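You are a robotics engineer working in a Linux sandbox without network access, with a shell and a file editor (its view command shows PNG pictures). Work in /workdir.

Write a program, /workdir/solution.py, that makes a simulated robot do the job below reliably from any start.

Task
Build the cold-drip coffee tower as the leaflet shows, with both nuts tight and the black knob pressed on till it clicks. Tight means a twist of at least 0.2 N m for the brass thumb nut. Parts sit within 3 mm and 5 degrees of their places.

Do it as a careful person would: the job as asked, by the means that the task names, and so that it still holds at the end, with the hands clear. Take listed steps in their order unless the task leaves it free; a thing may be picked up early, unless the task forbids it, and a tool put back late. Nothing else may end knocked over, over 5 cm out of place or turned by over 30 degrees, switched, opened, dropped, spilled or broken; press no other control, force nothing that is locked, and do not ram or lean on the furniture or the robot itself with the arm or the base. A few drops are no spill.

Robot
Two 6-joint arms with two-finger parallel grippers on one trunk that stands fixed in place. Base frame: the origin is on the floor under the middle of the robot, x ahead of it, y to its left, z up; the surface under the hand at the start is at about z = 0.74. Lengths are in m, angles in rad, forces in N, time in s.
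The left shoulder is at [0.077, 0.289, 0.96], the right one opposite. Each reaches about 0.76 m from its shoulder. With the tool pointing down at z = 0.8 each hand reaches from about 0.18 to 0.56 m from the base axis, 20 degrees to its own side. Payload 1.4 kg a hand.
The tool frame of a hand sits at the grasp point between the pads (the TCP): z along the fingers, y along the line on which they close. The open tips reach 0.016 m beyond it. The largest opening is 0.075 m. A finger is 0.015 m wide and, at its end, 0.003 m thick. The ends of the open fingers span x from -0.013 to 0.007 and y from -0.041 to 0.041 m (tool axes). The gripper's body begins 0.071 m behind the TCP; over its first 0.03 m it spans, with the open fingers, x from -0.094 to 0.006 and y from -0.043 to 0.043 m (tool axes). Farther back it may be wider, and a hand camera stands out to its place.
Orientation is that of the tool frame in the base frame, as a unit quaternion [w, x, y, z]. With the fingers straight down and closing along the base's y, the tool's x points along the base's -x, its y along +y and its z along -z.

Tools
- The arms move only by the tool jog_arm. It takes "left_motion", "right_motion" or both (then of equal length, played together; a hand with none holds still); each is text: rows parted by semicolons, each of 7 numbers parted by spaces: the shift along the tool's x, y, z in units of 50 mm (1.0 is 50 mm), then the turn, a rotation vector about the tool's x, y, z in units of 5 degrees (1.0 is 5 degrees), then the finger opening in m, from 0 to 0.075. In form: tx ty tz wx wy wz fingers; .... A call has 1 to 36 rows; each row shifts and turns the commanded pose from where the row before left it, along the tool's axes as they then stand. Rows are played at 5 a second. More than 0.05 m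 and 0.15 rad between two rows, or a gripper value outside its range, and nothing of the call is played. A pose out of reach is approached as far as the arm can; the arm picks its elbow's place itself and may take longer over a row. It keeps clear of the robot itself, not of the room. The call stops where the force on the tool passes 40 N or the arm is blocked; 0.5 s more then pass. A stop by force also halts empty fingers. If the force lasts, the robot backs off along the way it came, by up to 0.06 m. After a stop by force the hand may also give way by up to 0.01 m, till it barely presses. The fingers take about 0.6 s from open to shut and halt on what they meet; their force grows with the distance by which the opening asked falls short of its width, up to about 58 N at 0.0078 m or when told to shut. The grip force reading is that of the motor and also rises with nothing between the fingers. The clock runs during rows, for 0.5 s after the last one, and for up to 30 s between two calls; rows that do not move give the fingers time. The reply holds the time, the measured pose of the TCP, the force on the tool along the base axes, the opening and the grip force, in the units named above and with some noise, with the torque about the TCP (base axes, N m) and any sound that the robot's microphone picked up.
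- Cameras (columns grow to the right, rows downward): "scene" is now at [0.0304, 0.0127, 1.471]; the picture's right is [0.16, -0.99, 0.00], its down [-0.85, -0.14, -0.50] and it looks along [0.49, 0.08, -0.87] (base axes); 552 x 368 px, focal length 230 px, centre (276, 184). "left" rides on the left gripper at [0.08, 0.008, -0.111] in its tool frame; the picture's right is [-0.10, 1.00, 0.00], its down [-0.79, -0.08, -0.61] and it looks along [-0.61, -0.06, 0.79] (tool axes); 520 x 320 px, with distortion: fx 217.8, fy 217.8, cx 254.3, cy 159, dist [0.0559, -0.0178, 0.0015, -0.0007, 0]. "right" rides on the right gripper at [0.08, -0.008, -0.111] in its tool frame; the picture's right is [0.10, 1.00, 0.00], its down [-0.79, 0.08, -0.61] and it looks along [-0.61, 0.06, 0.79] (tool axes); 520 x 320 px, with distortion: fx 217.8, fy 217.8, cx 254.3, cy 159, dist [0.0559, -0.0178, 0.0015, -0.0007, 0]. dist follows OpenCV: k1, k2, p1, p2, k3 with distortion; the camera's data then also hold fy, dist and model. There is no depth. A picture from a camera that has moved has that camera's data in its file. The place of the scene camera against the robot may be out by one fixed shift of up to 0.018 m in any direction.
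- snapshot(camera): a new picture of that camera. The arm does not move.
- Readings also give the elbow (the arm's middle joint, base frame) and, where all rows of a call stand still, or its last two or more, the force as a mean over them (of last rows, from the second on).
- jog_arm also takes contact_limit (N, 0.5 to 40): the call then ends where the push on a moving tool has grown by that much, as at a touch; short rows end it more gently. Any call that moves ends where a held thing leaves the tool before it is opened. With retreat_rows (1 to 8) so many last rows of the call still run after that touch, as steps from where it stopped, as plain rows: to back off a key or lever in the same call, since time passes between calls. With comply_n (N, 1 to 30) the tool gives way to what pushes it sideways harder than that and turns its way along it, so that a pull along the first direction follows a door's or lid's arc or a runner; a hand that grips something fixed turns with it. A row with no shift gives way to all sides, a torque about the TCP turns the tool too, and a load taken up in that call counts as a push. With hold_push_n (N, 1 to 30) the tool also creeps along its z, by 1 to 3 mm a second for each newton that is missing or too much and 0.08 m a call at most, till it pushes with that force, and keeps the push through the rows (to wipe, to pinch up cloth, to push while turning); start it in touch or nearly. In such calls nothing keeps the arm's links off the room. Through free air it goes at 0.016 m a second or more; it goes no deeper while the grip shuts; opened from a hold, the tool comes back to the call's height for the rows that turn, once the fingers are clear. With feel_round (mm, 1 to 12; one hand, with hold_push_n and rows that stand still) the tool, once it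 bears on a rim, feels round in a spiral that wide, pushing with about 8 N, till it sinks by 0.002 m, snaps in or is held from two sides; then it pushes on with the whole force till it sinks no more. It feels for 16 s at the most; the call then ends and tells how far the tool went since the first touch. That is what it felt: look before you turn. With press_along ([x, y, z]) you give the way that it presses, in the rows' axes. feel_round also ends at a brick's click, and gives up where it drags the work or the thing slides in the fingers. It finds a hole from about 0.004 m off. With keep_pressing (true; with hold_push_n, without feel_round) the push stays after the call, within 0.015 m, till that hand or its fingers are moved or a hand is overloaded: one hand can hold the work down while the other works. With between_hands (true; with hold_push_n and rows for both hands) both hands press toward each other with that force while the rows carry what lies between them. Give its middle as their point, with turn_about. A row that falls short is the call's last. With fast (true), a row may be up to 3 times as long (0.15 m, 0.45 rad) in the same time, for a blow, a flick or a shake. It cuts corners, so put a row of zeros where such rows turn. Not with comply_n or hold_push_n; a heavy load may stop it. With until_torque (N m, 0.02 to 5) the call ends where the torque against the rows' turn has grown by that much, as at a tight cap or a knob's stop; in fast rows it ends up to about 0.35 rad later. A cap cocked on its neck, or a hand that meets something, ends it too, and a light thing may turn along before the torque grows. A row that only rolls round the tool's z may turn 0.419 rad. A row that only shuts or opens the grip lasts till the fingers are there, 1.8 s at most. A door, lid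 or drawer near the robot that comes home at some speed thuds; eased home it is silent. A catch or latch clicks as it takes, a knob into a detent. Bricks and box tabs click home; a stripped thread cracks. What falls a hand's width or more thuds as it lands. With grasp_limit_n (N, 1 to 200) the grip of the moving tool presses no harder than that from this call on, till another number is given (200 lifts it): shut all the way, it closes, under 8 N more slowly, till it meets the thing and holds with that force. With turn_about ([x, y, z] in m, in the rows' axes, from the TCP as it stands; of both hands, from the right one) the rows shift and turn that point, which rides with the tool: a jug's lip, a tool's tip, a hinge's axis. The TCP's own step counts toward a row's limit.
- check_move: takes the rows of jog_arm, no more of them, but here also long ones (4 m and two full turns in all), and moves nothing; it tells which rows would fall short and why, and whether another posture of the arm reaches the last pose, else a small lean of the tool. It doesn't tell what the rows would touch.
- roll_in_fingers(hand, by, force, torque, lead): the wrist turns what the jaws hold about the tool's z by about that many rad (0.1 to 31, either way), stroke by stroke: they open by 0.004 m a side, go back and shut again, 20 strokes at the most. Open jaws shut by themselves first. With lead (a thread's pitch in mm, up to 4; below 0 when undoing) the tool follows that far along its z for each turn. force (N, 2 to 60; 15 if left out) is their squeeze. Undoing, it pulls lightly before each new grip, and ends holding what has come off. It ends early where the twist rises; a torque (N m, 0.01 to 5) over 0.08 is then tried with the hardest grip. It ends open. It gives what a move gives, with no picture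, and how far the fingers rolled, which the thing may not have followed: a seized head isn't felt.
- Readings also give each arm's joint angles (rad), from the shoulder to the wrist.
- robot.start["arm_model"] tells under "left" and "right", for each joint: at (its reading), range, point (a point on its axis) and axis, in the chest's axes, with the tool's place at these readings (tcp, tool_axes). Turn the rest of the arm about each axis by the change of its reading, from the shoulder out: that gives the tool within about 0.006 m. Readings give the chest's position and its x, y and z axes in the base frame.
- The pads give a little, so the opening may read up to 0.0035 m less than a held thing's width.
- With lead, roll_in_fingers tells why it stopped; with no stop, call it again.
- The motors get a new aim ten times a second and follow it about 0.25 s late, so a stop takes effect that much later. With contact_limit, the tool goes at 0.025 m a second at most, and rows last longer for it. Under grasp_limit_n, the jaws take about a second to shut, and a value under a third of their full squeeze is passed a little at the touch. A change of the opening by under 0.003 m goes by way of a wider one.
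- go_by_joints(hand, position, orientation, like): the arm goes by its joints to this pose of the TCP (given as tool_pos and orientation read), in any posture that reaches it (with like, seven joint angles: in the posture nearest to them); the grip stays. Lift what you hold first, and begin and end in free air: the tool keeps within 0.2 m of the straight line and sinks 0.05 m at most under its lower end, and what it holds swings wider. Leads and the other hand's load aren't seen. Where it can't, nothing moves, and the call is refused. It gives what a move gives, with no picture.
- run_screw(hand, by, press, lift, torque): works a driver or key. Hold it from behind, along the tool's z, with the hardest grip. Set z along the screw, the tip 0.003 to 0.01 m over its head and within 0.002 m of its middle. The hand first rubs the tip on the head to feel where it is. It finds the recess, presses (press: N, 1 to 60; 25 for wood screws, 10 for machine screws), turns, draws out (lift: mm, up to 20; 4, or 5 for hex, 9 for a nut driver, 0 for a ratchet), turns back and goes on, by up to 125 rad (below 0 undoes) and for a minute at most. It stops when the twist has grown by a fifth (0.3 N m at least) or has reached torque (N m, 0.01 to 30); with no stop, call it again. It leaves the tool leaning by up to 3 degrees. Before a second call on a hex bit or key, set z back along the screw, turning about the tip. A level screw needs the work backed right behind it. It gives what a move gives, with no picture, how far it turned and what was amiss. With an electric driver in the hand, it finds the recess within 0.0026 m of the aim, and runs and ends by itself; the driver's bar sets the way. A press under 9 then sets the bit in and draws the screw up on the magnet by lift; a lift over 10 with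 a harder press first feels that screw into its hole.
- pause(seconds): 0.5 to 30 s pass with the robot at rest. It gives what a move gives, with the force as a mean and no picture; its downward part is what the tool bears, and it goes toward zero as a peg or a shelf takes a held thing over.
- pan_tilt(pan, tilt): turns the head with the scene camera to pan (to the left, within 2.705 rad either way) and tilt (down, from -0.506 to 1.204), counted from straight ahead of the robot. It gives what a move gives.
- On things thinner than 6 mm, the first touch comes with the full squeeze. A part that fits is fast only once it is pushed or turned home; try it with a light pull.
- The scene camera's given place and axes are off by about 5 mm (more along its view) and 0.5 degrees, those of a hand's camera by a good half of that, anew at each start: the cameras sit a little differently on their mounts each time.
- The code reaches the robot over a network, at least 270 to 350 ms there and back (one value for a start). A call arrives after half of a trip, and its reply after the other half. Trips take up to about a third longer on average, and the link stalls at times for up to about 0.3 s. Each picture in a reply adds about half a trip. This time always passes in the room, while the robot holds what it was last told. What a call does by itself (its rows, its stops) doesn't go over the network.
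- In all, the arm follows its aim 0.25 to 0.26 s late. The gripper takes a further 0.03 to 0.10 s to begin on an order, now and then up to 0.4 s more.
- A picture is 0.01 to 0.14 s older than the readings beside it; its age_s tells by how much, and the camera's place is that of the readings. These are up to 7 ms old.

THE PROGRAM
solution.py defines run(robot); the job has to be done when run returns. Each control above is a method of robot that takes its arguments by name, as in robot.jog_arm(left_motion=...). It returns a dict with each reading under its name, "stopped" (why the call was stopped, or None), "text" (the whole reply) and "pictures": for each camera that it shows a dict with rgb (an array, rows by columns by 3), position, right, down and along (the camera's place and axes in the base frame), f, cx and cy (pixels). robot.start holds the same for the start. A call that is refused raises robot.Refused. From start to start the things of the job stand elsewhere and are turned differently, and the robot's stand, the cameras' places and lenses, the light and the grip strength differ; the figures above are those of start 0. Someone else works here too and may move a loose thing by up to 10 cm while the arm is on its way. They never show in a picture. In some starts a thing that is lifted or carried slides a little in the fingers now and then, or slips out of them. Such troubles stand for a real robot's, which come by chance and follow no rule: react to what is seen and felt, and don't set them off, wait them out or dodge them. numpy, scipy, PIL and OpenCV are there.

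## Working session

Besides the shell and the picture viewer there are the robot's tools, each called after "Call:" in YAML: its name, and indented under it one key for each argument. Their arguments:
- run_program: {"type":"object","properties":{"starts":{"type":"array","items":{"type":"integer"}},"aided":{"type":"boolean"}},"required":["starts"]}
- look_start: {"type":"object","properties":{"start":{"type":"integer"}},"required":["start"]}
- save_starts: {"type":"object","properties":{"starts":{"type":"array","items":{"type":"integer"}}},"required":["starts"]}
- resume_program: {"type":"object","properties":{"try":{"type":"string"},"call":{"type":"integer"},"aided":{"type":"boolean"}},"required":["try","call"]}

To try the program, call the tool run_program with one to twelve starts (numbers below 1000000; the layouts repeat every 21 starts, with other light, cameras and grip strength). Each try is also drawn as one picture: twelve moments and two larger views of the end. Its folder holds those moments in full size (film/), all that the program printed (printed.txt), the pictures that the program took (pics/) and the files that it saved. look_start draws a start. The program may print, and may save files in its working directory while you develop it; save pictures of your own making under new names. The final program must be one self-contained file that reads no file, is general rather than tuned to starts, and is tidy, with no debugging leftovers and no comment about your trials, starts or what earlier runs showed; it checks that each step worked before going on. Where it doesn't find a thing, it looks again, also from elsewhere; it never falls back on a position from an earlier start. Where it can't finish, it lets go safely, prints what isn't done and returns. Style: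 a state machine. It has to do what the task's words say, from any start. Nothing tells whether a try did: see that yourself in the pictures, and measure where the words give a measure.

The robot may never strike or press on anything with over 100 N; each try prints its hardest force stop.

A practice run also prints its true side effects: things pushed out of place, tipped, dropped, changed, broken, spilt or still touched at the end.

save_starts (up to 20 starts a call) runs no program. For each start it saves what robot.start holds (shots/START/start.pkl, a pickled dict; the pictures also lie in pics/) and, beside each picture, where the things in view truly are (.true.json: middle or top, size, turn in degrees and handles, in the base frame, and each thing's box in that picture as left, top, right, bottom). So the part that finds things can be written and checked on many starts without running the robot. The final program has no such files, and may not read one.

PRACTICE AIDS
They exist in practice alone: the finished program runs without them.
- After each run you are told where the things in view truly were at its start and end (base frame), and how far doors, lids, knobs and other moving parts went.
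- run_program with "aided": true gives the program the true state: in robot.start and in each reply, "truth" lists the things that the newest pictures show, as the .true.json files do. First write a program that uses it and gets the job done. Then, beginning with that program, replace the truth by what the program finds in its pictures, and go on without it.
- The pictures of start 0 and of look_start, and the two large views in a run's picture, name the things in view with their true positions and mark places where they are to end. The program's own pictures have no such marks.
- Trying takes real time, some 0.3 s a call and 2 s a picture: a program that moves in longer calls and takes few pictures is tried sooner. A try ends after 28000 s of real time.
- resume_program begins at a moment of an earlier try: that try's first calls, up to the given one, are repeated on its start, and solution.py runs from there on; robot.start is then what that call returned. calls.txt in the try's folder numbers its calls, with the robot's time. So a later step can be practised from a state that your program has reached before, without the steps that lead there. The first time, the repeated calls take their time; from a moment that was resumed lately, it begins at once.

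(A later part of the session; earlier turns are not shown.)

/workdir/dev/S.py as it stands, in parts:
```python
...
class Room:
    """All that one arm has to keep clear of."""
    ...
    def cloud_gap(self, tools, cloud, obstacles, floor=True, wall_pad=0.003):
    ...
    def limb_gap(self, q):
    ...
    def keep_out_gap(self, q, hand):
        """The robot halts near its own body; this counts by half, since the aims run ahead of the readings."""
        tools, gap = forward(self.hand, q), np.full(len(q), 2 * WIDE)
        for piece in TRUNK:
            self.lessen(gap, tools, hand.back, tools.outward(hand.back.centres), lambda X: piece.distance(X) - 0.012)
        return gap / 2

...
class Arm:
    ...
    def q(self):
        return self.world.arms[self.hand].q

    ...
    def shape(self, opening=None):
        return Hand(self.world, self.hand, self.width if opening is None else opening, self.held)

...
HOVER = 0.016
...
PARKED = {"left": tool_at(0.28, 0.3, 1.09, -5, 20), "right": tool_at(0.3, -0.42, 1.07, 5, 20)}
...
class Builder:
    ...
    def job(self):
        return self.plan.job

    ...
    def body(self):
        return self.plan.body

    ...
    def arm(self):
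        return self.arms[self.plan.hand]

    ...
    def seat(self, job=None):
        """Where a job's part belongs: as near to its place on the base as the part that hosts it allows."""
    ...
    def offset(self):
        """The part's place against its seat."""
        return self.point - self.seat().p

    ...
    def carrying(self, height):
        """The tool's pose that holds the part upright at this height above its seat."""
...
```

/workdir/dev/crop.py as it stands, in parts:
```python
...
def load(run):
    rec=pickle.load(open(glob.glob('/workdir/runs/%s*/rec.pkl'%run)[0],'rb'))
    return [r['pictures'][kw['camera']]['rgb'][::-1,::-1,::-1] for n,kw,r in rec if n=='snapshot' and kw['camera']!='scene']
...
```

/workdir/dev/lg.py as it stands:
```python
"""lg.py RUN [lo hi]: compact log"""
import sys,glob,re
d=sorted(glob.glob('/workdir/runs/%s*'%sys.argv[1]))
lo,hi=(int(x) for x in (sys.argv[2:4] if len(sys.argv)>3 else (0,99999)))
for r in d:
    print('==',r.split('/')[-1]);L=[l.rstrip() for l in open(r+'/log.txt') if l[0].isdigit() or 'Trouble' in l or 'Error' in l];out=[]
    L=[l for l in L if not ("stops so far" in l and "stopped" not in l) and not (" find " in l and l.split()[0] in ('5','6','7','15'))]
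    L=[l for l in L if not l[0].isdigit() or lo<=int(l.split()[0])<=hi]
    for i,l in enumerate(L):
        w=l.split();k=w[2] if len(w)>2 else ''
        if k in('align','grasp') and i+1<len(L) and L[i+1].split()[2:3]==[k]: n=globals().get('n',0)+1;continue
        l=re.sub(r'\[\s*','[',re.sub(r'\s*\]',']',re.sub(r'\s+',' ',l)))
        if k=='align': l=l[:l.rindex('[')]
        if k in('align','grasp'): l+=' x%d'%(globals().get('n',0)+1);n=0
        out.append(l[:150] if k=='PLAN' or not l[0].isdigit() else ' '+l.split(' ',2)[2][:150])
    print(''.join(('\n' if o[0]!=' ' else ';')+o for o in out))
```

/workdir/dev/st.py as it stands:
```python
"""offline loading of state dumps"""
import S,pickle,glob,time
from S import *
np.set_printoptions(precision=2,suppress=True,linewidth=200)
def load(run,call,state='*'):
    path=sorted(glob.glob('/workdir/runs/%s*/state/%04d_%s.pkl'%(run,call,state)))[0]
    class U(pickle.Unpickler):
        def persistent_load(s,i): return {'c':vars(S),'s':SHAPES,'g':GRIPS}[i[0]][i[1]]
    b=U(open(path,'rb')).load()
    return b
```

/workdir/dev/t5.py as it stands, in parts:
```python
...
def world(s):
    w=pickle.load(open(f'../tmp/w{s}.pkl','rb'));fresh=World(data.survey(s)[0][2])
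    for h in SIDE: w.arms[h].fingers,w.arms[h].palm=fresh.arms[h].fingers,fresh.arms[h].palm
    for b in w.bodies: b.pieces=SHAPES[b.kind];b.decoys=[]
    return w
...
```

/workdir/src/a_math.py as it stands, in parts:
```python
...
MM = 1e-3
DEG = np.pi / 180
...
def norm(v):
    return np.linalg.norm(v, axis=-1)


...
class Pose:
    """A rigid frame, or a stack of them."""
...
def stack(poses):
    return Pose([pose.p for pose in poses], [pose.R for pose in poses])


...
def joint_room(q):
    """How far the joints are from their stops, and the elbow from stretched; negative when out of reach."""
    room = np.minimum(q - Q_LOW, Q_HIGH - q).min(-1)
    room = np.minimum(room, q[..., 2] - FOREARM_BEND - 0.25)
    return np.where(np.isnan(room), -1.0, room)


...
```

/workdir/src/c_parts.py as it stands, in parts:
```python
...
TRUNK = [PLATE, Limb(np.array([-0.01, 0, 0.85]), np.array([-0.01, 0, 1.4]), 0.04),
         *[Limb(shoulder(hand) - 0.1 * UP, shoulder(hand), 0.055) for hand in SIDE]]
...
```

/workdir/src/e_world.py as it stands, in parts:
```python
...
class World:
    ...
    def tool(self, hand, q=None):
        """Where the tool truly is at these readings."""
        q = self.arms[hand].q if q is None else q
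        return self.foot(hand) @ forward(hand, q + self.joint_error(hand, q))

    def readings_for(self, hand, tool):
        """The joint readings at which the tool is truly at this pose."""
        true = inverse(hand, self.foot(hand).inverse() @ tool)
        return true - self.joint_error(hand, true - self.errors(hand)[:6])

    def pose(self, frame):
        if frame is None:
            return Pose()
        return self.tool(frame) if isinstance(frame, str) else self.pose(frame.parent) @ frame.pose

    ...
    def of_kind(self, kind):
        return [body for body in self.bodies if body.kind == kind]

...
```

```bash
cd /workdir; ls runs/027_start21 | head; ls runs/027_start21/see | wc -l; python3 dev/lg.py 027_start21 | cut -c1-900 | head -30
```

```text
calls.txt
drive.txt
film.png
log.txt
printed.txt
rec.pkl
see
solution.py
state
271
== 027_start21

15 29 PLAN cork mat left 15 0.17 5.39 -48 6; approach 0.76; grasp miss [0.2 0.1 -0.3] x3; width 58.00 16.4; carry 0.65 [-1.8 -0.7 167.2] [4.1 -0.1 19.2] 2.87; SETBACK carry no clear route for the left arm; SETBACK carry no clear route for the left arm; SETBACK carry no clear route for the left arm; carry 0.75 [0.9 -0.6 15.6] [3. -0.1 21.9] 3.36; amiss dish 0.27; find dish 0.33 0.28 0.27 [469.3 313.5 740.] 0.00; align 0.76 [2.3 -2.6 6.3] 1.18 [0. 18.3 0. -1.9 2.2 0.]  x8; enter [-0.5 0.7 -1.5] [-2. 1.6 2.8]; press [-2.1 1.4 -0.3] [-0.3 0.7 -1.1]; release 30.00 71.60 72.10
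61 124 PLAN cork mat right 50 0.70 6.29 48 5; approach 0.67; grasp miss [0.7 -0.3 -0.2] x3; width 58.10 16.6; carry 0.65 [-22. 0.9 51.7] [7.3 -0.1 21.9] 0.64; align 0.66 [1.4 1.5 11.2] 0.53 [0. 12.7 0. -1.7 -1. 0.]  x2; enter [-1. -1.6 -3.3] [0.1 -0.8 0.6]; press [-1.3 -0. -5.8] [0.1 -0.5 3.5]; release 0.50 60.40 61.00; CHECK cork mat 0.63 [0.2 -0.2 0.4] 0.56 [0.1 0.2 0.4] 0.65
93 194 PLAN carafe left 60 0.58 2.07 -54 6; approach 0.58; grasp miss [0.4 -1.1 0.4] x1; width 56.70 18.9; carry 0.62 [-9.6 1.6 17.9] [37. -0.1 29.4] 1.38; align 0.68 [2.1 -2.1 7.6] 0.54 [0. 17.8 0. -1.4 -0. 0.]  x1; enter [0.3 -0.3 0.5] [-0.6 0.8 1.6]; press [-0.7 -1.2 0.7] [0.9 -1.4 0.2]; centre [-0.4 0. 1.1]; release 3.50 60.50 61.50; CHECK carafe 0.63 [-1.8 0.9 0.6] 0.17 [-0.7 -1.9 0.6] 0.70
127 272 PLAN funnel lid left 25 0.21 4.03 -90 -102; approach 0.82; grasp miss [0.2 -0.9 0.3] x3; width 57.00 16.8; carry 0.69 [-0.3 2. 69.3] [6.3 -0.1 21.5] 1.64; align 0.73 [1.2 -0.9 11.4] 0.16 [0. 12. 0. -0.1 1.1 0.]  x5; enter [-0.9 0.3 -2.5] [-1.8 1.5 -0.3]; press [0.3 -0.8 -5.] [3.1 -1.8 0.3]; centre [-0.7 0. 1.3]; release 0.00 58.40 58.00; CHECK funnel lid 0.71 [-2.5 2.5 -0.1] 0.90 [-1.5 -1.3 -0.1] 0.78
163 352 PLAN lower pillar 1 right 60 0.27 1.47 6 36; SETBACK choose no clear route for the left arm
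165 363 PLAN lower pillar 1 left 60 0.29 1.49 -6 -24; approach 0.65; grasp miss [-0.7 0.4 -0.9] x4; width 17.20 28.3; carry 0.88 [-0.1 -0.7 234.7] [68.1 -0.1 43.8] 0.60; align 0.89 [0.1 0.4 221.9] 0.24 [0. 12. 0. 0.3 -1.9 0.]  x1; enter [0.7 -0.1 -0.9] [-1. 0.9 1.3]; press [-1.4 -0.8 -6.3] [2.7 -2.4 0.3]; press [0.4 1.1 -16.3] [0.5 -1.1 0.9]; lower [-0.7 -1.2 3.4] [0.3 0.2 0.9]; lower2 [-0.2 0. -1.3] [-1.1 0.3 3.9]; release 4.90 21.50 21.90; CHECK lower pillar 1 0.73 [0.1 0.5 0.3] 0.20 [-0.5 0. 0.3] 0.74
197 443 PLAN lower pillar 2 left 60 0.20 1.40 -30 -31; amiss rack 0.38; MOVED rack [-2.7 3.6 -0.] 0.67; approach 0.65
203 464 PLAN lower pillar 2 left 60 0.20 1.40 -30 -31; approach 0.76; grasp miss [-0.7 -0.4 -1.] x1; width 16.50 27.1; carry 0.88 [0.1 1. 233.3] [67.9 -0.4 43.8] 0.22; align 0.90 [0.1 0.2 221.9] 0.28 [0. 14. 0. 1.3 -1. 0.]  x5; enter [0.4 -0. -5.5] [-1.2 0.9 -1.5]; press [0.1 1.6 -11.4] [2.6 -0.6 1.2]; lower [0.7 -1.8 3.9] [0. -0.4 1.6]; lower2 [0.5 0.1 -1.5] [-1.2 1.5 4.1]; release 5.13 21.73 22.00; CHECK lower pillar 2 0.66 [-1.1 -0.5 0.1] 1.03 [0.6 -1. 0.1] 0.77
233 531 PLAN lower shelf left 25 0.48 0.73 -6 -1; approach 0.77; grasp miss [0.1 0.5 -0.] x1; width 30.30 0.0; carry 0.79 [0.4 -1.4 142.6] [4.2 0. 19.9] 0.99; align 0.73 [-0.4 0.4 130.7] 0.18 [0. 10.9 0. -1.3 -0.1 2.1]  x3; enter [0.1 0. -3.1] [-1.5 0.8 0.1]; press [-0.1 -0.2 -13.1] [2.9 -0.4 -0.2]; lower [0.7 0. 2.6] [0.6 -0.5 0.8]; lower2 [0.7 -0.5 -0.] [-1.2 0.2 4.1]; release 11.93 12.00 12.00; CHECK lower shelf 0.75 [-0.5 -0.2 0.3] 1.17 [0.3 -0.5 0.3] 0.73
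263 605 PLAN lower collar left 10 0.33 1.07 -66 6; approach 0.73; grasp miss [-1. 0.2 -0.5] x2; width 49.40 16.1; carry 0.61 [-10.4 -2.3 58.] [4. 0. 24.3] 0.67; align 0.63 [0.8 -0.5 13.7] 0.31 [0. 12.8 0. -1.1 0.1 0.]  x3; enter [-1.2 0.2 -3.5] [-1.5 0.1 0.7]; press [0.1 -1.3 -7.2] [1.9 -1.5 0.1]; release 4.01 52.61 53.30; CHECK lower collar 0.69 [-0.6 -0.6 0.2] 0.94 [0.2 -0.5 0.2] 0.72
294 676 PLAN amber cylinder left 20 0.15 0.31 -18 -78; approach 0.74; grasp miss [-0.2 -1. 0.7] x3; width 50.20 16.1; carry 0.70 [-1. 1.8 27.] [18.2 -0.2 55.7] 1.19; align 0.72 [0.8 -0.9 22.1] 0.36 [0. 13.7 0. -0.1 1.6 0.]  x4; enter [-1.1 0.2 -3.9] [-2.1 1.2 -0.2]; press [-0.8 2.1 -10.] [3.1 -2.2 -0.2]; lower [0.3 -1.6 7.1] [2.5 -1.5 -0.8]; lower2 [-0.5 1.6 -0.8] [-1.3 -0.2 4.9]; centre [-1.6 0.2 -0.]; centre [-0.6 -0.3 0.3]; release 17.39 64.00 64.10; CHECK amber cylinder 0.71 [0.6 1.5 0.3] 0.42 [-1.6 0.4 0.3] 0.72
328 749 PLAN filter disc left 20 0.37 0.75 60 0; approach 0.69; grasp miss [0.4 0.7 0.9] x2; width 12.00 21.3; carry 0.69 [-1.1 1.2 61.1] [13.8 -0.1 47.8] 0.80; align 0.71 [0.7 -0.8 51.5] 0.34 [0. 13.3 0. 1.7 1.2 0.]  x5; enter [0.4 -0.1 -1.8] [-2.4 0.8 0.3]; press [-2. 0.7 -10.4] [3.5 -2.5 0.3]; lower [0.7 -0.3 5.7] [3.3 -1.7 -0.4]; lower2 [-1.6 0.5 -0.3] [0. 0.4 5.9]; centre [-1.6 1. 0.8]; centre [-1. 0.8 1.7]; centre [-0.7 0.5 1.8]; release 15.84 24.00 23.80; CHECK filter disc 0.48 [0.6 1.6 0.9] 1.01 [-1.4 0.5 0.9] 0.71
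363 825 PLAN drip dish left 20 0.14 0.25 6 -54; approach 0.90; grasp miss [0.1 0.2 0.4] x2; width 51.00 16.8; carry 0.75 [-0.6 0.2 19.8] [5.3 -0. 21.7] 0.97; align 0.76 [0.6 -0. 11.] 0.46 [0. 12.5 0. 0.1 -1.6 0.]  x4; enter [0.2 0.3 0.3] [-0.8 0.6 0.7]; press [-0.7 1.1 -4.5] [1.8 -1.5 1.2]; centre [-1.6 0.4 1.1]; centre [0. -0.5 0.6]; release 19.58 63.60 63.10; CHECK drip dish 0.78 [-0.1 0.9 0.7] 0.33 [-0.5 -0.3 0.7] 0.74
394 889 PLAN upper pillar 1 right 35 0.27 1.05 0 41; SETBACK choose no clear route for the left arm
396 896 PLAN upper pillar 1 left 50 0.23 1.22 -66 -43; approach 0.69; grasp miss [-2.6 1.7 -4.8] x5; width 16.30 28.4; carry 0.86 [-2.3 1. 128.6] [50.5 0.1 52.1] 0.78; align 0.87 [-0.1 -0.5 122.9] 0.29 [0. 13.6 0. 1.9 2.3 0.]  x8; enter [0.5 -0.7 -3.3] [-0.8 1. -0.5]; press [0.3 1.4 -11.8] [3.3 -2.6 1.7]; lower [0.5 -0.3 4.2] [0.4 0.8 0.3]; lower2 [0.9 0.8 -0.8] [0.1 0.2 3.6]; release 4.00 20.60 21.00; CHECK upper pillar 1 0.75 [0. -0.4 0.5] 0.51 [0.4 0.1 0.5] 0.81
438 985 PLAN upper pillar 2 right 55 0.73 1.82 -24 47; approach 0.76; grasp miss [-0.4 -0.7 -0.7] x1; width 16.00 28.4; amiss rack 0.42; find rack None None; carry 0.90 [0.6 -3.6 132.5] [64.6 -0.2 48.3] 0.14; align 0.89 [-0.5 -0.2 119.9] 0.34 [0. 7.6 0. -1.6 1.1 0.]  x4; enter [-0.9 0.1 -1.4] [-1.7 -1.6 0.4]; press [-1.6 -1.5 -14.8] [1.7 2.9 -0.1]; lower [-0.9 0.5 2.4] [-0.4 -0.5 0.2]; lower2 [0.2 -1.2 -1.4] [-2.5 -1.9 5.3]; release 4.00 20.60 20.10; CHECK upper pillar 2 0.73 [0.2 0.2 0.4] 0.07 [-0.2 0.2 0.4] 0.73
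471 1059 PLAN upper shelf left 30 0.45 0.60 -78 -68; approach 0.77; grasp miss [0.5 -0.7 1.] x5; width 29.60 0.1; carry 0.68 [-3.5 1.7 45.3] [5.4 -0.2 18.8] 1.28; align 0.64 [-1.1 -0.2 31.7] 0.63 [0. 12.9 0. -2.2 3.7 -1.2]  x8; enter [0.1 -0.7 -7.2] [-1.8 1.5 -0.2]; lower [1.8 -0.9 9.3] [2.4 -0.7 1.5]; lower2 [1.3 -1.7 6.9] [-0.6 0.5 6.1]; lower2 [1. -0. 7.4] [-3.2 4.5 5.5]; lower2 [0.6 0.2 6.8] [-3.1 3.3 9.3]; align 0.64 [0.2 0. 29.] 0.19 [0. 6.6 0. 1. -0.7 -0.1]  x2; enter [0.5 -0.3 -3.4] [-0.6 0. -0.8]; press [0.4 -0.2 -10.5] [3.6 -1.2 1.5]; lower [1.2 -0.5 11.8] [2.4 -1.3 2.7]; lower2 [0.8 -0.4 9.8] [-1.3 -0.4 5.5]; lower2 [0.7 -0.6 7.9] [-2.7 2.4 5.9]; lower2 [0.7 -0.1 7.4] [-3. 3. 6.5]; align 0.61 [0. -0.6 30.1] 0.23 [0. 9.2 0. -0.3 -0.1 4.6]  x5; enter [0.1 -0.2 -4.7] [-1.7 0.5 -1.2]; press [0.4 0.5 -9.9] [1.5 -1.2 -0.1]; lower [-0.1 -1.4 11.6] [3.1 -1.2 1.7]; lower2 [1. 0.3 9.5] 
634 1334 PLAN nut 1 right 45 0.17 3.48 18 36; approach 0.80; grasp miss [0.7 0.1 1.2] x5; width 23.50 17.0; amiss rack 0.49; find rack None None; carry 0.52 [1. -1.7 27.9] [9.2 0.1 20.3] 3.43; align 0.52 [0.6 -1.4 21.7] 0.28 [0. 12.1 0. -0.4 -8. 0.]  x8; enter [0.8 -0.8 -1.] [-1.2 -0.7 1.]; press [-0.1 -0.2 -0.6] [-0.4 0.7 3.9]; press [-1. 0.1 -9.3] [-3.4 -3.2 3.]; amiss rack 0.49; find rack None None; REPLY ['stopped in row 13 (right hand): the held thing left the tool; the commanded pose is now the measured one']; SETBACK thread the right arm stopped in row 13 (right hand): the held thing left the tool; the commanded pose is now the measured one
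676 1423 PLAN nut 1 right 45 0.25 3.55 54 35; approach 0.76; grasp miss [-0.8 0.1 -0.2] x2; width 23.40 16.5; amiss rack 0.49; MOVED rack [-1.9 1.6 -0.] 0.59; carry 0.51 [-0.1 -3. 31.] [9.2 0. 19.7] 1.21; align 0.52 [-0.5 -0.3 21.6] 0.34 [0. 12.4 0. -1.5 0.3 0.]  x3; enter [-0.6 0.2 4.1] [-3.4 -3.2 2.2]; press [6.2 4.8 3.1] [-2.3 -1.5 7.]; press [5.5 5.2 2.7] [0.4 -0.6 8.2]; align 0.48 [1.1 0.9 21.3] 0.03 [0. 8.7 0. 7.3 0.3 0.]  x8; enter [0.9 1.2 4.1] [-2.7 -2. 2.5]; press [1.5 0.8 4.9] [0. 0.4 4.9]; press [1.2 1. 3.2] [-2.2 -0.7 5.3]; align 0.49 [-1.1 -1.3 21.6] 0.35 [0. 13.5 0. -4.5 1.5 0.]  x8; enter [-1. -1.1 4.] [-3. -2.7 4.]; press [6.2 4.3 3.4] [-1.9 -1.6 6.5]; press [5.4 5. 2.7] [-1.2 -0.9 8.2]; align 0.50 [0.5 0.8 21.5] 0.06 [0. 11.8 0. -0.4 0.1 0.]  x2; enter [1.4 1.6 4.4] [-2. -2.3 2.9]; press [4. 3.8 4.3] [0. -0.1 5.7]; press [4.3 2.9 2.9] [-0.4 0.1 8.2]; align 0.46 [-0.7 0.
```

```bash
cd /workdir; tail -qn1 runs/027*/log.txt; cat > dev/tm.py <<'E'
import sys,glob,pickle,collections
for d in sorted(glob.glob('/workdir/runs/%s*'%sys.argv[1])):
    rec=pickle.load(open(d+'/rec.pkl','rb'));t=0;c=collections.Counter();n=collections.Counter();rows=0
    for name,kw,r in rec:
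        c[name]+=r.get('time',t)-t;n[name]+=1;t=r.get('time',t)
        if name=='jog_arm': rows+=max(len(v.split(';')) for k,v in kw.items() if k.endswith('motion'))
    print(d[-11:],{k:(n[k],round(v)) for k,v in c.items()},'rows',rows,rows/5)
E
python3 dev/tm.py 027; python3 dev/lg.py 027_start21 560 640 | cut -c1-1500
```

```text
1082 2132 END real 4157 cpu 158
547 1178 END real 1758 cpu 100
219 476 END real 588 cpu 55
559 1070 END real 1557 cpu 81
027_start21 {'go_by_joints': (61, 85), 'jog_arm': (750, 2046), 'snapshot': (271, 0)} rows 5219 1043.8
027_start22 {'go_by_joints': (46, 48), 'jog_arm': (350, 1129), 'snapshot': (151, 0)} rows 3004 600.8
027_start23 {'go_by_joints': (27, 44), 'jog_arm': (104, 432), 'snapshot': (88, 0)} rows 1282 256.4
027_start26 {'go_by_joints': (51, 57), 'jog_arm': (372, 1013), 'snapshot': (136, 0)} rows 2587 517.4
== 027_start21
; lower2 [1. -1.2 9.8] [0.4 -0.4 6.6]; lower2 [1.8 -0.1 9.3] [-1.4 1.6 9.1]; lower2 [1.6 0. 9.6] [0.7 0. 15.5]; align 0.67 [-1.6 0.2 28.2] 0.67 [0. 5.1 0. -1.5 -1. 4.5]  x3; enter [-0.8 0. -0.8] [-1. 1.6 2.4]; press [1. 0.7 -11.1] [3.8 -2.2 0.7]; lower [0.8 -1.9 11.2] [3. -1.6 2.2]; lower2 [2.2 -0.1 9.3] [-1.2 -0.8 10.1]; lower2 [0.9 -2. 10.6] [2.7 0.1 5.7]; lower2 [1.3 0.3 8.6] [-0.4 0.6 11.1]; align 0.66 [1.8 -1.6 30.3] 0.33 [0. 9.4 0. 2.7 1.9 0.6]  x8; enter [2.5 -2. 1.9] [-3.4 2.8 0.4]; press [4. -3.3 1.2] [2.6 -2.1 3.]; press [4. -2.6 -0.1] [0. -0.2 8.]; align 0.63 [-0.7 2.1 30.] 1.34 [0. 9.2 0. -0.1 0.7 2.4]  x3; enter [-0.3 1.7 2.] [-2.7 0.5 1.1]; press [2.1 -0.7 0.2] [2.1 -1.3 3.3]; press [1.7 -1.4 -2.] [-0.1 1.4 9.3]; align 0.67 [-0.8 -1.8 31.3] 2.00 [0. 11.9 0. 0.8 -1.5 3.]  x2; enter [-0.2 -1.9 -0.3] [-0.9 1.2 0.]; press [-0.2 -1.9 -1.4] [-0.1 0.6 8.2]; press [-0. -0.5 -15.] [-0.1 0. 1.1]; lower [0.3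 -0.4 10.4] [2. -1.5 1.9]; lower2 [0.2 -0.5 7.9] [-0.7 0.9 8.3]; lower2 [-1.1 -1.3 6.1] [-3.3 3. 4.6]; SETBACK lower the shelf has left the fingers; CHECK upper shelf 0.71 [-0.1 0.4 0.2] 1.30 [-0.4 -0.2 0.2] 0.74
634 1334 PLAN nut 1 right 45 0.17 3.48 18 36
```

```bash
cd /workdir; python3 dev/lg.py 027_start22 | sed -e 's/; approach[^;]*//g; s/; grasp miss[^;]*//g; s/; width[^;]*//g; s/; \(enter\|press\|lower\|lower2\|align\|centre\|release\) [^;]*//g' | cut -c1-420
```

```text
== 027_start22

15 29 PLAN cork mat right -10 0.34 2.96 30 168; amiss rack 0.49; find rack 0.30 0.29 0.28 [516.8 -84.8 740.] 0.00; carry 0.80 [-10. -1.6 158.7] [0.1 0.1 20.3] 6.30; CHECK cork mat 0.83 [0.8 0.6 0.5] 1.08 [-0.5 1. 0.5] 0.75
48 105 PLAN carafe left 60 0.83 2.34 -60 -12; carry 0.62 [-27.3 5.6 96.4] [38.6 -0.1 26.8] 1.09; amiss amber 0.36; find amber 0.20 0.20 0.14 [376.8 267.8 740.] 0.00; CHECK carafe 0.67 [-0.6 -0. 0.3] 0.26 [-0.1 -0.6 0.3] 0.66
92 203 PLAN funnel lid right -20 0.79 2.03 -18 169; carry 0.70 [-2.8 -3.1 19.2] [-2.1 0.1 23.2] 1.36; CHECK funnel lid 0.90 [0.3 0.1 -0.4] 0.76 [-0. 0.3 -0.4] 0.85
131 291 PLAN lower pillar 1 right 60 0.26 1.49 6 43; carry 0.84 [-2.1 -1.4 228.6] [68.7 0.4 43.3] 0.48; amiss flask 0.34; find flask 0.25 0.24 0.23 [401.8 390.7 740.] 0.00; CHECK lower pillar 1 0.69 [-0.4 -0. -0.4] 0.13 [-0. -0.4 -0.4] 0.75
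165 379 PLAN lower pillar 2 left 60 0.20 1.42 -78 -23; carry 0.84 [1.1 -1.8 234.3] [64.7 -0.2 43.8] 0.79; amiss rack 0.50; find rack None None; CHECK lower pillar 2 0.69 [-0.4 0.2 0.] 0.52 [-0.3 -0.3 0.] 0.74
206 478 PLAN lower shelf left 15 0.17 0.37 12 -16; amiss shelf 0.38; find shelf 0.29 0.24 0.17 [486.3 76.4 740.] 0.00; carry 0.74 [1.8 -2.1 142.2] [2.4 0.1 19.6] 0.64; CHECK lower shelf 0.65 [-1. 0. -0.4] 0.75 [-0.2 -1. -0.4] 0.69
243 563 PLAN lower collar left 0 0.62 1.39 -72 1; amiss rack 0.42; MOVED rack [-0.1 -1.6 0.] 0.56; carry 0.66 [-14.1 0.9 66.3] [0.7 0. 22.5] 1.35; CHECK lower collar 0.60 [-0.3 0.4 0.1] 0.91 [0.3 0.5 0.1] 0.67
274 633 PLAN amber cylinder left 10 0.14 0.34 -6 -95; carry 0.66 [-1.7 -0.5 32.] [9.5 0. 57.1] 0.56; CHECK amber cylinder 0.72 [-0.7 0.9 -0.3] 0.42 [-1. -0.5 -0.3] 0.75
304 697 PLAN filter disc left 15 0.25 0.62 -54 -40; amiss filter 0.06; find filter 0.27 [274.3 180.2 740.] 0.00; MOVED filter [-22.1 -74.6 -0.3] 0.67
312 718 PLAN filter disc right 20 0.15 0.53 72 50; carry 0.74 [0.2 0.1 62.3] [13.1 0. 48.] 1.29; amiss shelf 0.34; MOVED shelf [-0.6 -6.4 0.] 0.72; CHECK filter disc 0.58 [-0.1 0. 0.7] 0.73 [0.5 -0. 0.7] 0.70
353 798 PLAN drip dish left -10 1.39 1.77 -30 -101; carry 0.67 [-0.5 -1. 18.4] [-0. 0.1 22.7] 4.38; CHECK drip dish 0.70 [-0.4 1. -0.] 2.20 [-0.6 0.2 -0.] 0.71
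389 872 PLAN upper pillar 1 right 30 0.33 1.06 -18 50; carry 0.82 [-2.3 -2.3 130.3] [39.5 0.5 72.3] 1.43; CHECK upper pillar 1 0.82 [-0.4 0.2 0.8] 0.06 [-0.3 -0.4 0.8] 0.71
418 943 PLAN upper pillar 2 left 45 0.37 1.27 -66 -35; amiss rack 0.41; MOVED rack [-7.2 0.1 0.] 0.64; carry 0.79 [-1.1 2.1 133.9] [53. -0.1 59.2] 0.31; CHECK upper pillar 2 0.71 [-0.2 0. 0.1] 0.11 [-0.1 -0.2 0.1] 0.74
449 1016 PLAN upper shelf right 25 0.23 0.33 66 60; carry 0.83 [-1.1 -1.5 41.2] [4.5 -0. 19.5] 1.63; SETBACK align the right arm cannot reach that far; SETBACK carry no clear route for the right arm; SETBACK carry no clear route for the right arm; SETBACK put_down there is no room to put the shelf down; SETBACK put_down there is no room to put the shelf down; SETBACK put_down there is no room to put the shelf down; S
```

```bash
cd /workdir/dev; ls ../runs/027_start21/state | head -30 | tr '\n' ' '; echo; ls ../runs/027_start22/state | tail -42 | head -14 | tr '\n' ' '; echo; ls ../runs/027_start21/state | grep -E '^0(16|39)' | tr '\n' ' '; cat t20.py; grep -n "SETBACK" ../runs/027_start21/log.txt | cut -c1-110 | head -30
```

```text
0000_survey.pkl 0015_choose.pkl 0016_approach.pkl 0023_grasp.pkl 0028_carry.pkl 0032_recover.pkl 0034_carry.pkl 0034_recover.pkl 0036_carry.pkl 0036_recover.pkl 0038_put_down.pkl 0039_carry.pkl 0044_align.pkl 0055_enter.pkl 0057_centre.pkl 0057_release.pkl 0059_check.pkl 0061_choose.pkl 0062_approach.pkl 0069_grasp.pkl 0074_carry.pkl 0080_align.pkl 0084_enter.pkl 0086_centre.pkl 0086_release.pkl 0091_check.pkl 0093_choose.pkl 0094_approach.pkl 0103_grasp.pkl 0106_carry.pkl 
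0457_grasp.pkl 0463_carry.pkl 0468_align.pkl 0479_enter.pkl 0481_lower.pkl 0491_peck.pkl 0492_align.pkl 0502_enter.pkl 0505_lower.pkl 0515_peck.pkl 0516_align.pkl 0516_recover.pkl 0519_carry.pkl 0519_recover.pkl 
0161_check.pkl 0163_choose.pkl 0163_recover.pkl 0165_choose.pkl 0166_approach.pkl 0390_release.pkl 0392_check.pkl 0394_choose.pkl 0394_recover.pkl 0396_choose.pkl 0397_approach.pkl from st import *
import sys
r=pickle.load(open('/workdir/runs/027_start23/rec.pkl','rb'))
for i in (29,32,39,46):
    n,kw,rep=r[i];print(i+1,n,len(kw.get('left_motion','').split(';')),rep['left_tool_pos'],rep['left_wrist_force'],rep['left_torque'],rep['left_joint angles'],rep['left_opening'])
b=load('027_start23',33,'recover');w=b.world
print(w.pose(b.base).p,w.pose(b.base).yaw/DEG,b.offset()/MM)
room=Room(w,'left');h=b.arm.shape()
for z in (.2,.18,.16,.14,.12,.1,.08,.06,.04,.02):
    t=stack([b.carrying(z)]);q=w.readings_for('left',t)
    print(z,room.gap(t,h)/MM,room.limb_gap(q)/MM,room.cloud_gap(t,h.back,room.obstacles)/MM,q[0])
26:32 71 SETBACK carry no clear route for the left arm
27:34 75 SETBACK carry no clear route for the left arm
28:36 77 SETBACK carry no clear route for the left arm
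85:163 352 SETBACK choose no clear route for the left arm
205:394 889 SETBACK choose no clear route for the left arm
329:626 1327 SETBACK lower the shelf has left the fingers
356:674 1420 SETBACK thread the right arm stopped in row 13 (right hand): the held thing left the tool; the co
449:810 1668 SETBACK peck the nut 1 does not go in
532:929 1872 SETBACK peck the nut 1 does not go in
620:1052 2083 SETBACK peck the nut 1 does not go in
622:1059 2100 SETBACK carry no clear route for the right arm
623:1061 2104 SETBACK carry no clear route for the right arm
624:1063 2106 SETBACK carry no clear route for the right arm
625:1066 2112 SETBACK carry no clear route for the right arm
626:1068 2114 SETBACK carry no clear route for the right arm
627:1070 2117 SETBACK carry no clear route for the right arm
628:1072 2119 SETBACK carry no clear route for the right arm
629:1074 2122 SETBACK carry no clear route for the right arm
630:1076 2124 SETBACK carry no clear route for the right arm
631:1078 2127 SETBACK carry no clear route for the right arm
632:1080 2129 SETBACK carry no clear route for the right arm
633:1082 2132 SETBACK carry no clear route for the right arm
```

```bash
cd /workdir/dev; python3 lg.py 027_start22 464 520 | cut -c1-900; python3 show.py 027_start22 482-490 c=shelf; cat > t21.py <<'E'
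from st import *
def why(room,hand,pose,tag):
    w=room.world;t=stack([pose]);q=w.readings_for(room.hand,t)
    trunk=[(p,Pose(),.008) for p in TRUNK]
    print(tag,'p',pose.p,'room %.2f'%joint_room(q)[0],'limb',room.limb_gap(q)/MM,'back',room.cloud_gap(t,hand.back,room.obstacles+trunk)/MM,'tips',room.cloud_gap(t,hand.tips,room.obstacles+trunk)/MM,'keep',room.keep_out_gap(q,hand)/MM,'load',hand.load and room.cloud_gap(t,hand.load,room.obstacles+trunk)/MM,q[0])
if __name__=='__main__':
  for run,call in (('027_start21',32),('027_start22',519),('027_start21',1059)):
    b=load(run,call,'recover');a=b.arm;room=Room(b.world,a.hand);h=a.shape()
    why(room,h,a.tool,'start');why(room,h,b.carrying(b.job.entry+HOVER),'goal');print(b.body.pose.p/MM, b.world.pose(b.body).tilt/DEG)
  for call in (163,394):
    b=load('027_start21',call,'recover');a=b.helper;room=Room(b.world,a.hand);h=a.shape()
    why(room,h,a.tool,'start');why(room,h,PARKED[a.hand],'goal');print(b.arm.tool.p)
E
python3 t21.py
```

```text
== 027_start22
; carry 0.83 [-1.1 -1.5 41.2] [4.5 -0. 19.5] 1.63; align 0.76 [0. 0.5 34.1] 0.69 [0. 17. 0. 3. 0.9 -3.]  x8; enter [-0.6 -0.8 -4.1] [-1.8 -1.9 -1.5]; press [-0.9 -1. -9.] [2.4 3.2 0.8]; lower [1.7 -0.2 12.8] [3.5 2.3 2.3]; lower2 [-0.4 1.3 10.5] [-1.6 -0.4 4.4]; lower2 [0.6 0.9 8.9] [-1.7 -3. 5.3]; lower2 [1. -0.5 10.3] [1.2 2.6 2.7]; align 0.70 [-0. -0.6 33.9] 0.58 [0. 17.1 0. -0.3 -1.8 0.1]  x8; enter [1. -0.2 -1.9] [-2.8 -2.1 -1.7]; press [0.5 0.6 -1.9] [3.8 1.6 2.9]; press [0.4 0.7 -3.8] [-1.4 -1.5 4.1]; lower [0.5 0.6 22.] [1.9 1.2 4.4]; lower2 [0.7 0.2 21.1] [-2.8 -3.2 1.7]; lower2 [0.5 1.3 22.] [-2. -4.9 4.5]; lower2 [0.6 0.7 22.4] [-2. -5.3 6.3]; SETBACK align the right arm cannot reach that far; SETBACK carry no clear route for the right arm
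start p [0.45 0.05 0.94] room 0.27 limb [101.44] back [13.] tips [20.43] keep [30.] load [25.83] [0.57 0.72 0.96 1.26 1.76 0.71]
goal p [0.45 0.05 0.8 ] room 0.86 limb [-3.83] back [1.] tips [17.75] keep [30.] load [16.] [0.59 0.78 1.45 0.68 1.8  0.72]
[ 4.08 -0.1  19.22] 2.865057941311938
start p [0.37 0.07 1.01] room 0.03 limb [89.32] back [30.] tips [30.] keep [30.] load [11.1] [ 0.85  0.82  0.52  1.46  1.49 -0.12]Traceback (most recent call last):
  File "/workdir/dev/t21.py", line 9, in <module>
    why(room,h,a.tool,'start');why(room,h,b.carrying(b.job.entry+HOVER),'goal');print(b.body.pose.p/MM, b.world.pose(b.body).tilt/DEG)
                               ~~~^^^^^^^^^^^^^^^^^^^^^^^^^^^^^^^^^^^^^^^^^^^^^
  File "/workdir/dev/t21.py", line 5, in why
    print(tag,'p',pose.p,'room %.2f'%joint_room(q)[0],'limb',room.limb_gap(q)/MM,'back',room.cloud_gap(t,hand.back,room.obstacles+trunk)/MM,'tips',room.cloud_gap(t,hand.tips,room.obstacles+trunk)/MM,'keep',room.keep_out_gap(q,hand)/MM,'load',hand.load and room.cloud_gap(t,hand.load,room.obstacles+trunk)/MM,q[0])
                                                             ~~~~~~~~~~~~~^^^
  File "/workdir/dev/S.py", line 1284, in limb_gap
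    counts = [int(norm(b - a)[0] / 0.035) + 2 for a, b, _ in limbs]
              ~~~^^^^^^^^^^^^^^^^^^^^^^^^
ValueError: cannot convert float NaN to integer
```

View /workdir/tmp/a.png

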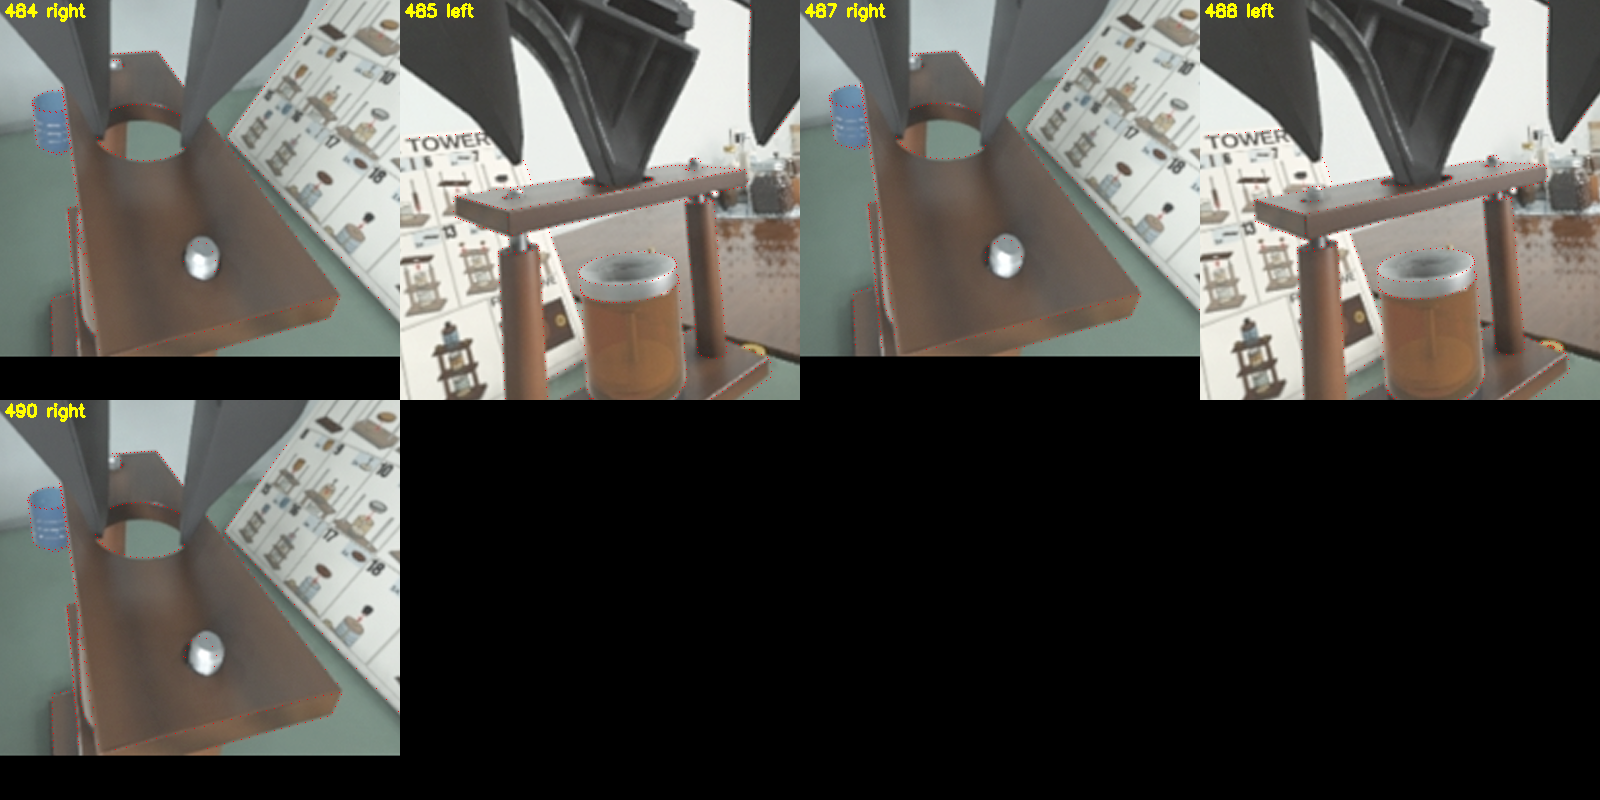

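```bash
cd /workdir/dev; cat > rodcrop.py <<'E'
import glob,pickle,cv2,numpy as np,sys
# closest views of rod tops: pictures in which the base's outline has widely spaced rod edges
out=[]
for run,lo,hi in (('027_start21',163,262),('027_start22',131,242),('027_start26',200,340),('027_start21',394,480)):
    for f in sorted(glob.glob('/workdir/runs/%s/see/*.pkl'%run)):
        n=int(f.split('/')[-1][:4])
        if not lo<=n<=hi: continue
        cam,png,dots=pickle.load(open(f,'rb'))
        if cam=='scene': continue
        P=[p for (k,_),(p,fit) in dots.items() if k=='base']
        if not P: continue
        p=P[0];im=cv2.imdecode(png,1)[:,:,::-1]
        top=p[p[:,1].argmax()]
        if top[1]>310: continue
        near=p[np.linalg.norm(p-top,axis=1)<14]
        out.append((np.ptp(near[:,0]),run,n,im,top))
out.sort(key=lambda o:-o[0]);ims=[]
for w,run,n,im,c in out[:24:2]:
    s=6;M=np.array([[-s,0,130+s*c[0]],[0,-s,70+s*c[1]]]);x=cv2.warpAffine(im,M,(260,330),flags=cv2.INTER_CUBIC)
    cv2.putText(x,'%s %d'%(run[-2:],n),(4,16),0,.55,(0,255,255),2);ims.append(x)
cv2.imwrite('/workdir/tmp/a.png',np.vstack([np.hstack(ims[:6]),np.hstack(ims[6:12])]))
E
python3 rodcrop.py
```

```text
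(no output)
```

View /workdir/tmp/a.png

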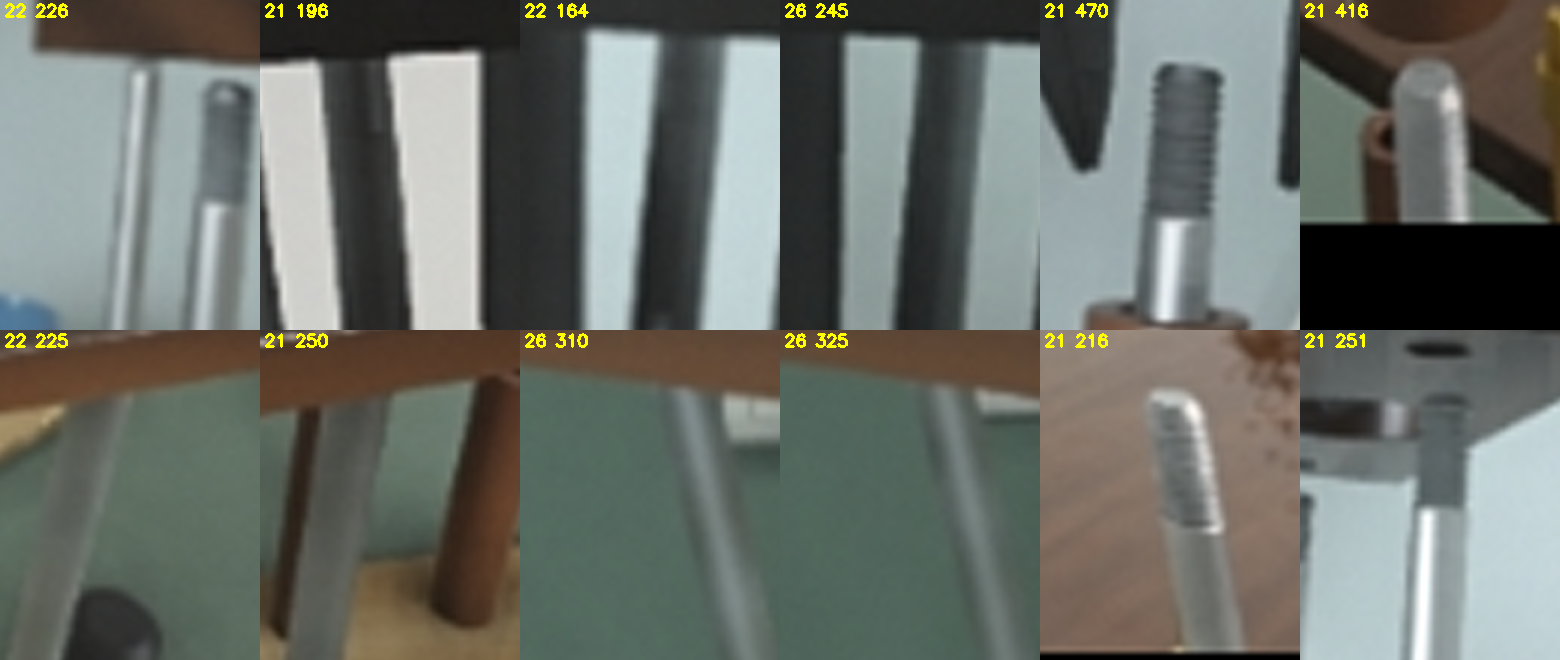

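```bash
cd /workdir/dev; cat > t22.py <<'E'
from st import *
r=pickle.load(open('/workdir/runs/027_start21/rec.pkl','rb'))
for i in range(664,677):
    n,kw,rep=r[i];print(i+1,n,len(kw.get('right_motion','').split(';')),rep.get('right_tool_pos'),rep.get('right_wrist_force'),rep.get('right_torque'),rep.get('right_opening'),rep.get('right_grasp_force'),[ (t['name'],t.get('middle') or t.get('top')) for t in rep.get('truth',[]) if 'nut' in t['name']])
b=load('027_start21',674,'recover');print(b.offset()/MM,b.plan.sweep/DEG,b.seat().p, b.arm.opening,b.arm.width)
b=load('027_start21',676,'choose');print([(x.known,x.parent) for x in b.world.of_kind('nut')])
E
python3 t22.py; grep -n -i "nut" ../runs/027_start21/printed.txt | tail -5 | cut -c1-200; python3 show.py 027_start21 655-672 690-700 c=nut
```

```text
665 jog_arm 4 [0.4457, -0.0073, 1.0051] [-0.4, -0.8, -1.2] [0.01, 0.01, 0.0] 0.0235 16.4 []
666 jog_arm 4 [0.4468, -0.009, 1.0051] [0.2, -0.8, -0.5] [0.02, -0.01, 0.0] 0.0235 16.6 []
667 jog_arm 4 [0.4467, -0.0088, 1.0052] [0.9, -0.2, -1.1] [-0.02, 0.01, 0.01] 0.0235 16.5 []
668 jog_arm 6 [0.4471, -0.0081, 0.9984] [-1.2, -0.7, 1.0] [-0.06, 0.05, -0.01] 0.0235 16.9 []
669 jog_arm 6 [0.4456, -0.008, 0.9987] [-0.4, 0.7, 3.9] [-0.07, 0.03, -0.02] 0.0235 16.4 []
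670 jog_arm 6 [0.445, -0.0075, 0.99] [-3.4, -3.2, 3.0] [-0.01, -0.1, 0.0] 0.0235 17.3 []
671 jog_arm 4 [0.4453, -0.0079, 0.99] [-2.0, -2.2, 6.6] [0.0, 0.05, 0.05] 0.0235 17.3 []
672 snapshot 1 None None None None None []
673 snapshot 1 None None None None None []
674 jog_arm 13 [0.4576, -0.0257, 0.9918] [1.3, 0.5, 1.4] [-0.01, -0.02, 0.03] 0.0002 0.0 []
675 go_by_joints 1 [0.4576, -0.0257, 0.9918] [1.9, -0.7, 2.0] [-0.06, -0.03, 0.04] 0.0002 0.2 []
676 go_by_joints 1 [0.4578, -0.0264, 0.9917] [-0.2, -0.1, 0.7] [0.04, 0.01, 0.01] 0.0002 0.0 []
677 jog_arm 1 [0.4578, -0.0264, 0.9918] [0.7, 0.2, 0.6] [0.0, -0.01, 0.01] 0.0002 0.0 []
[  2.92 -14.38  11.13] 65.99999999999999 [ 0.45 -0.01  0.96] 0.0 0.0002
[(np.True_, None), (False, None)]
8:Setback in state peck: the nut 1 does not go in
9:Setback in state peck: the nut 1 does not go in
10:Setback in state peck: the nut 1 does not go in
23:Not done: nut 1, nut 2, upper collar, water flask, needle, wooden lid, knob
```

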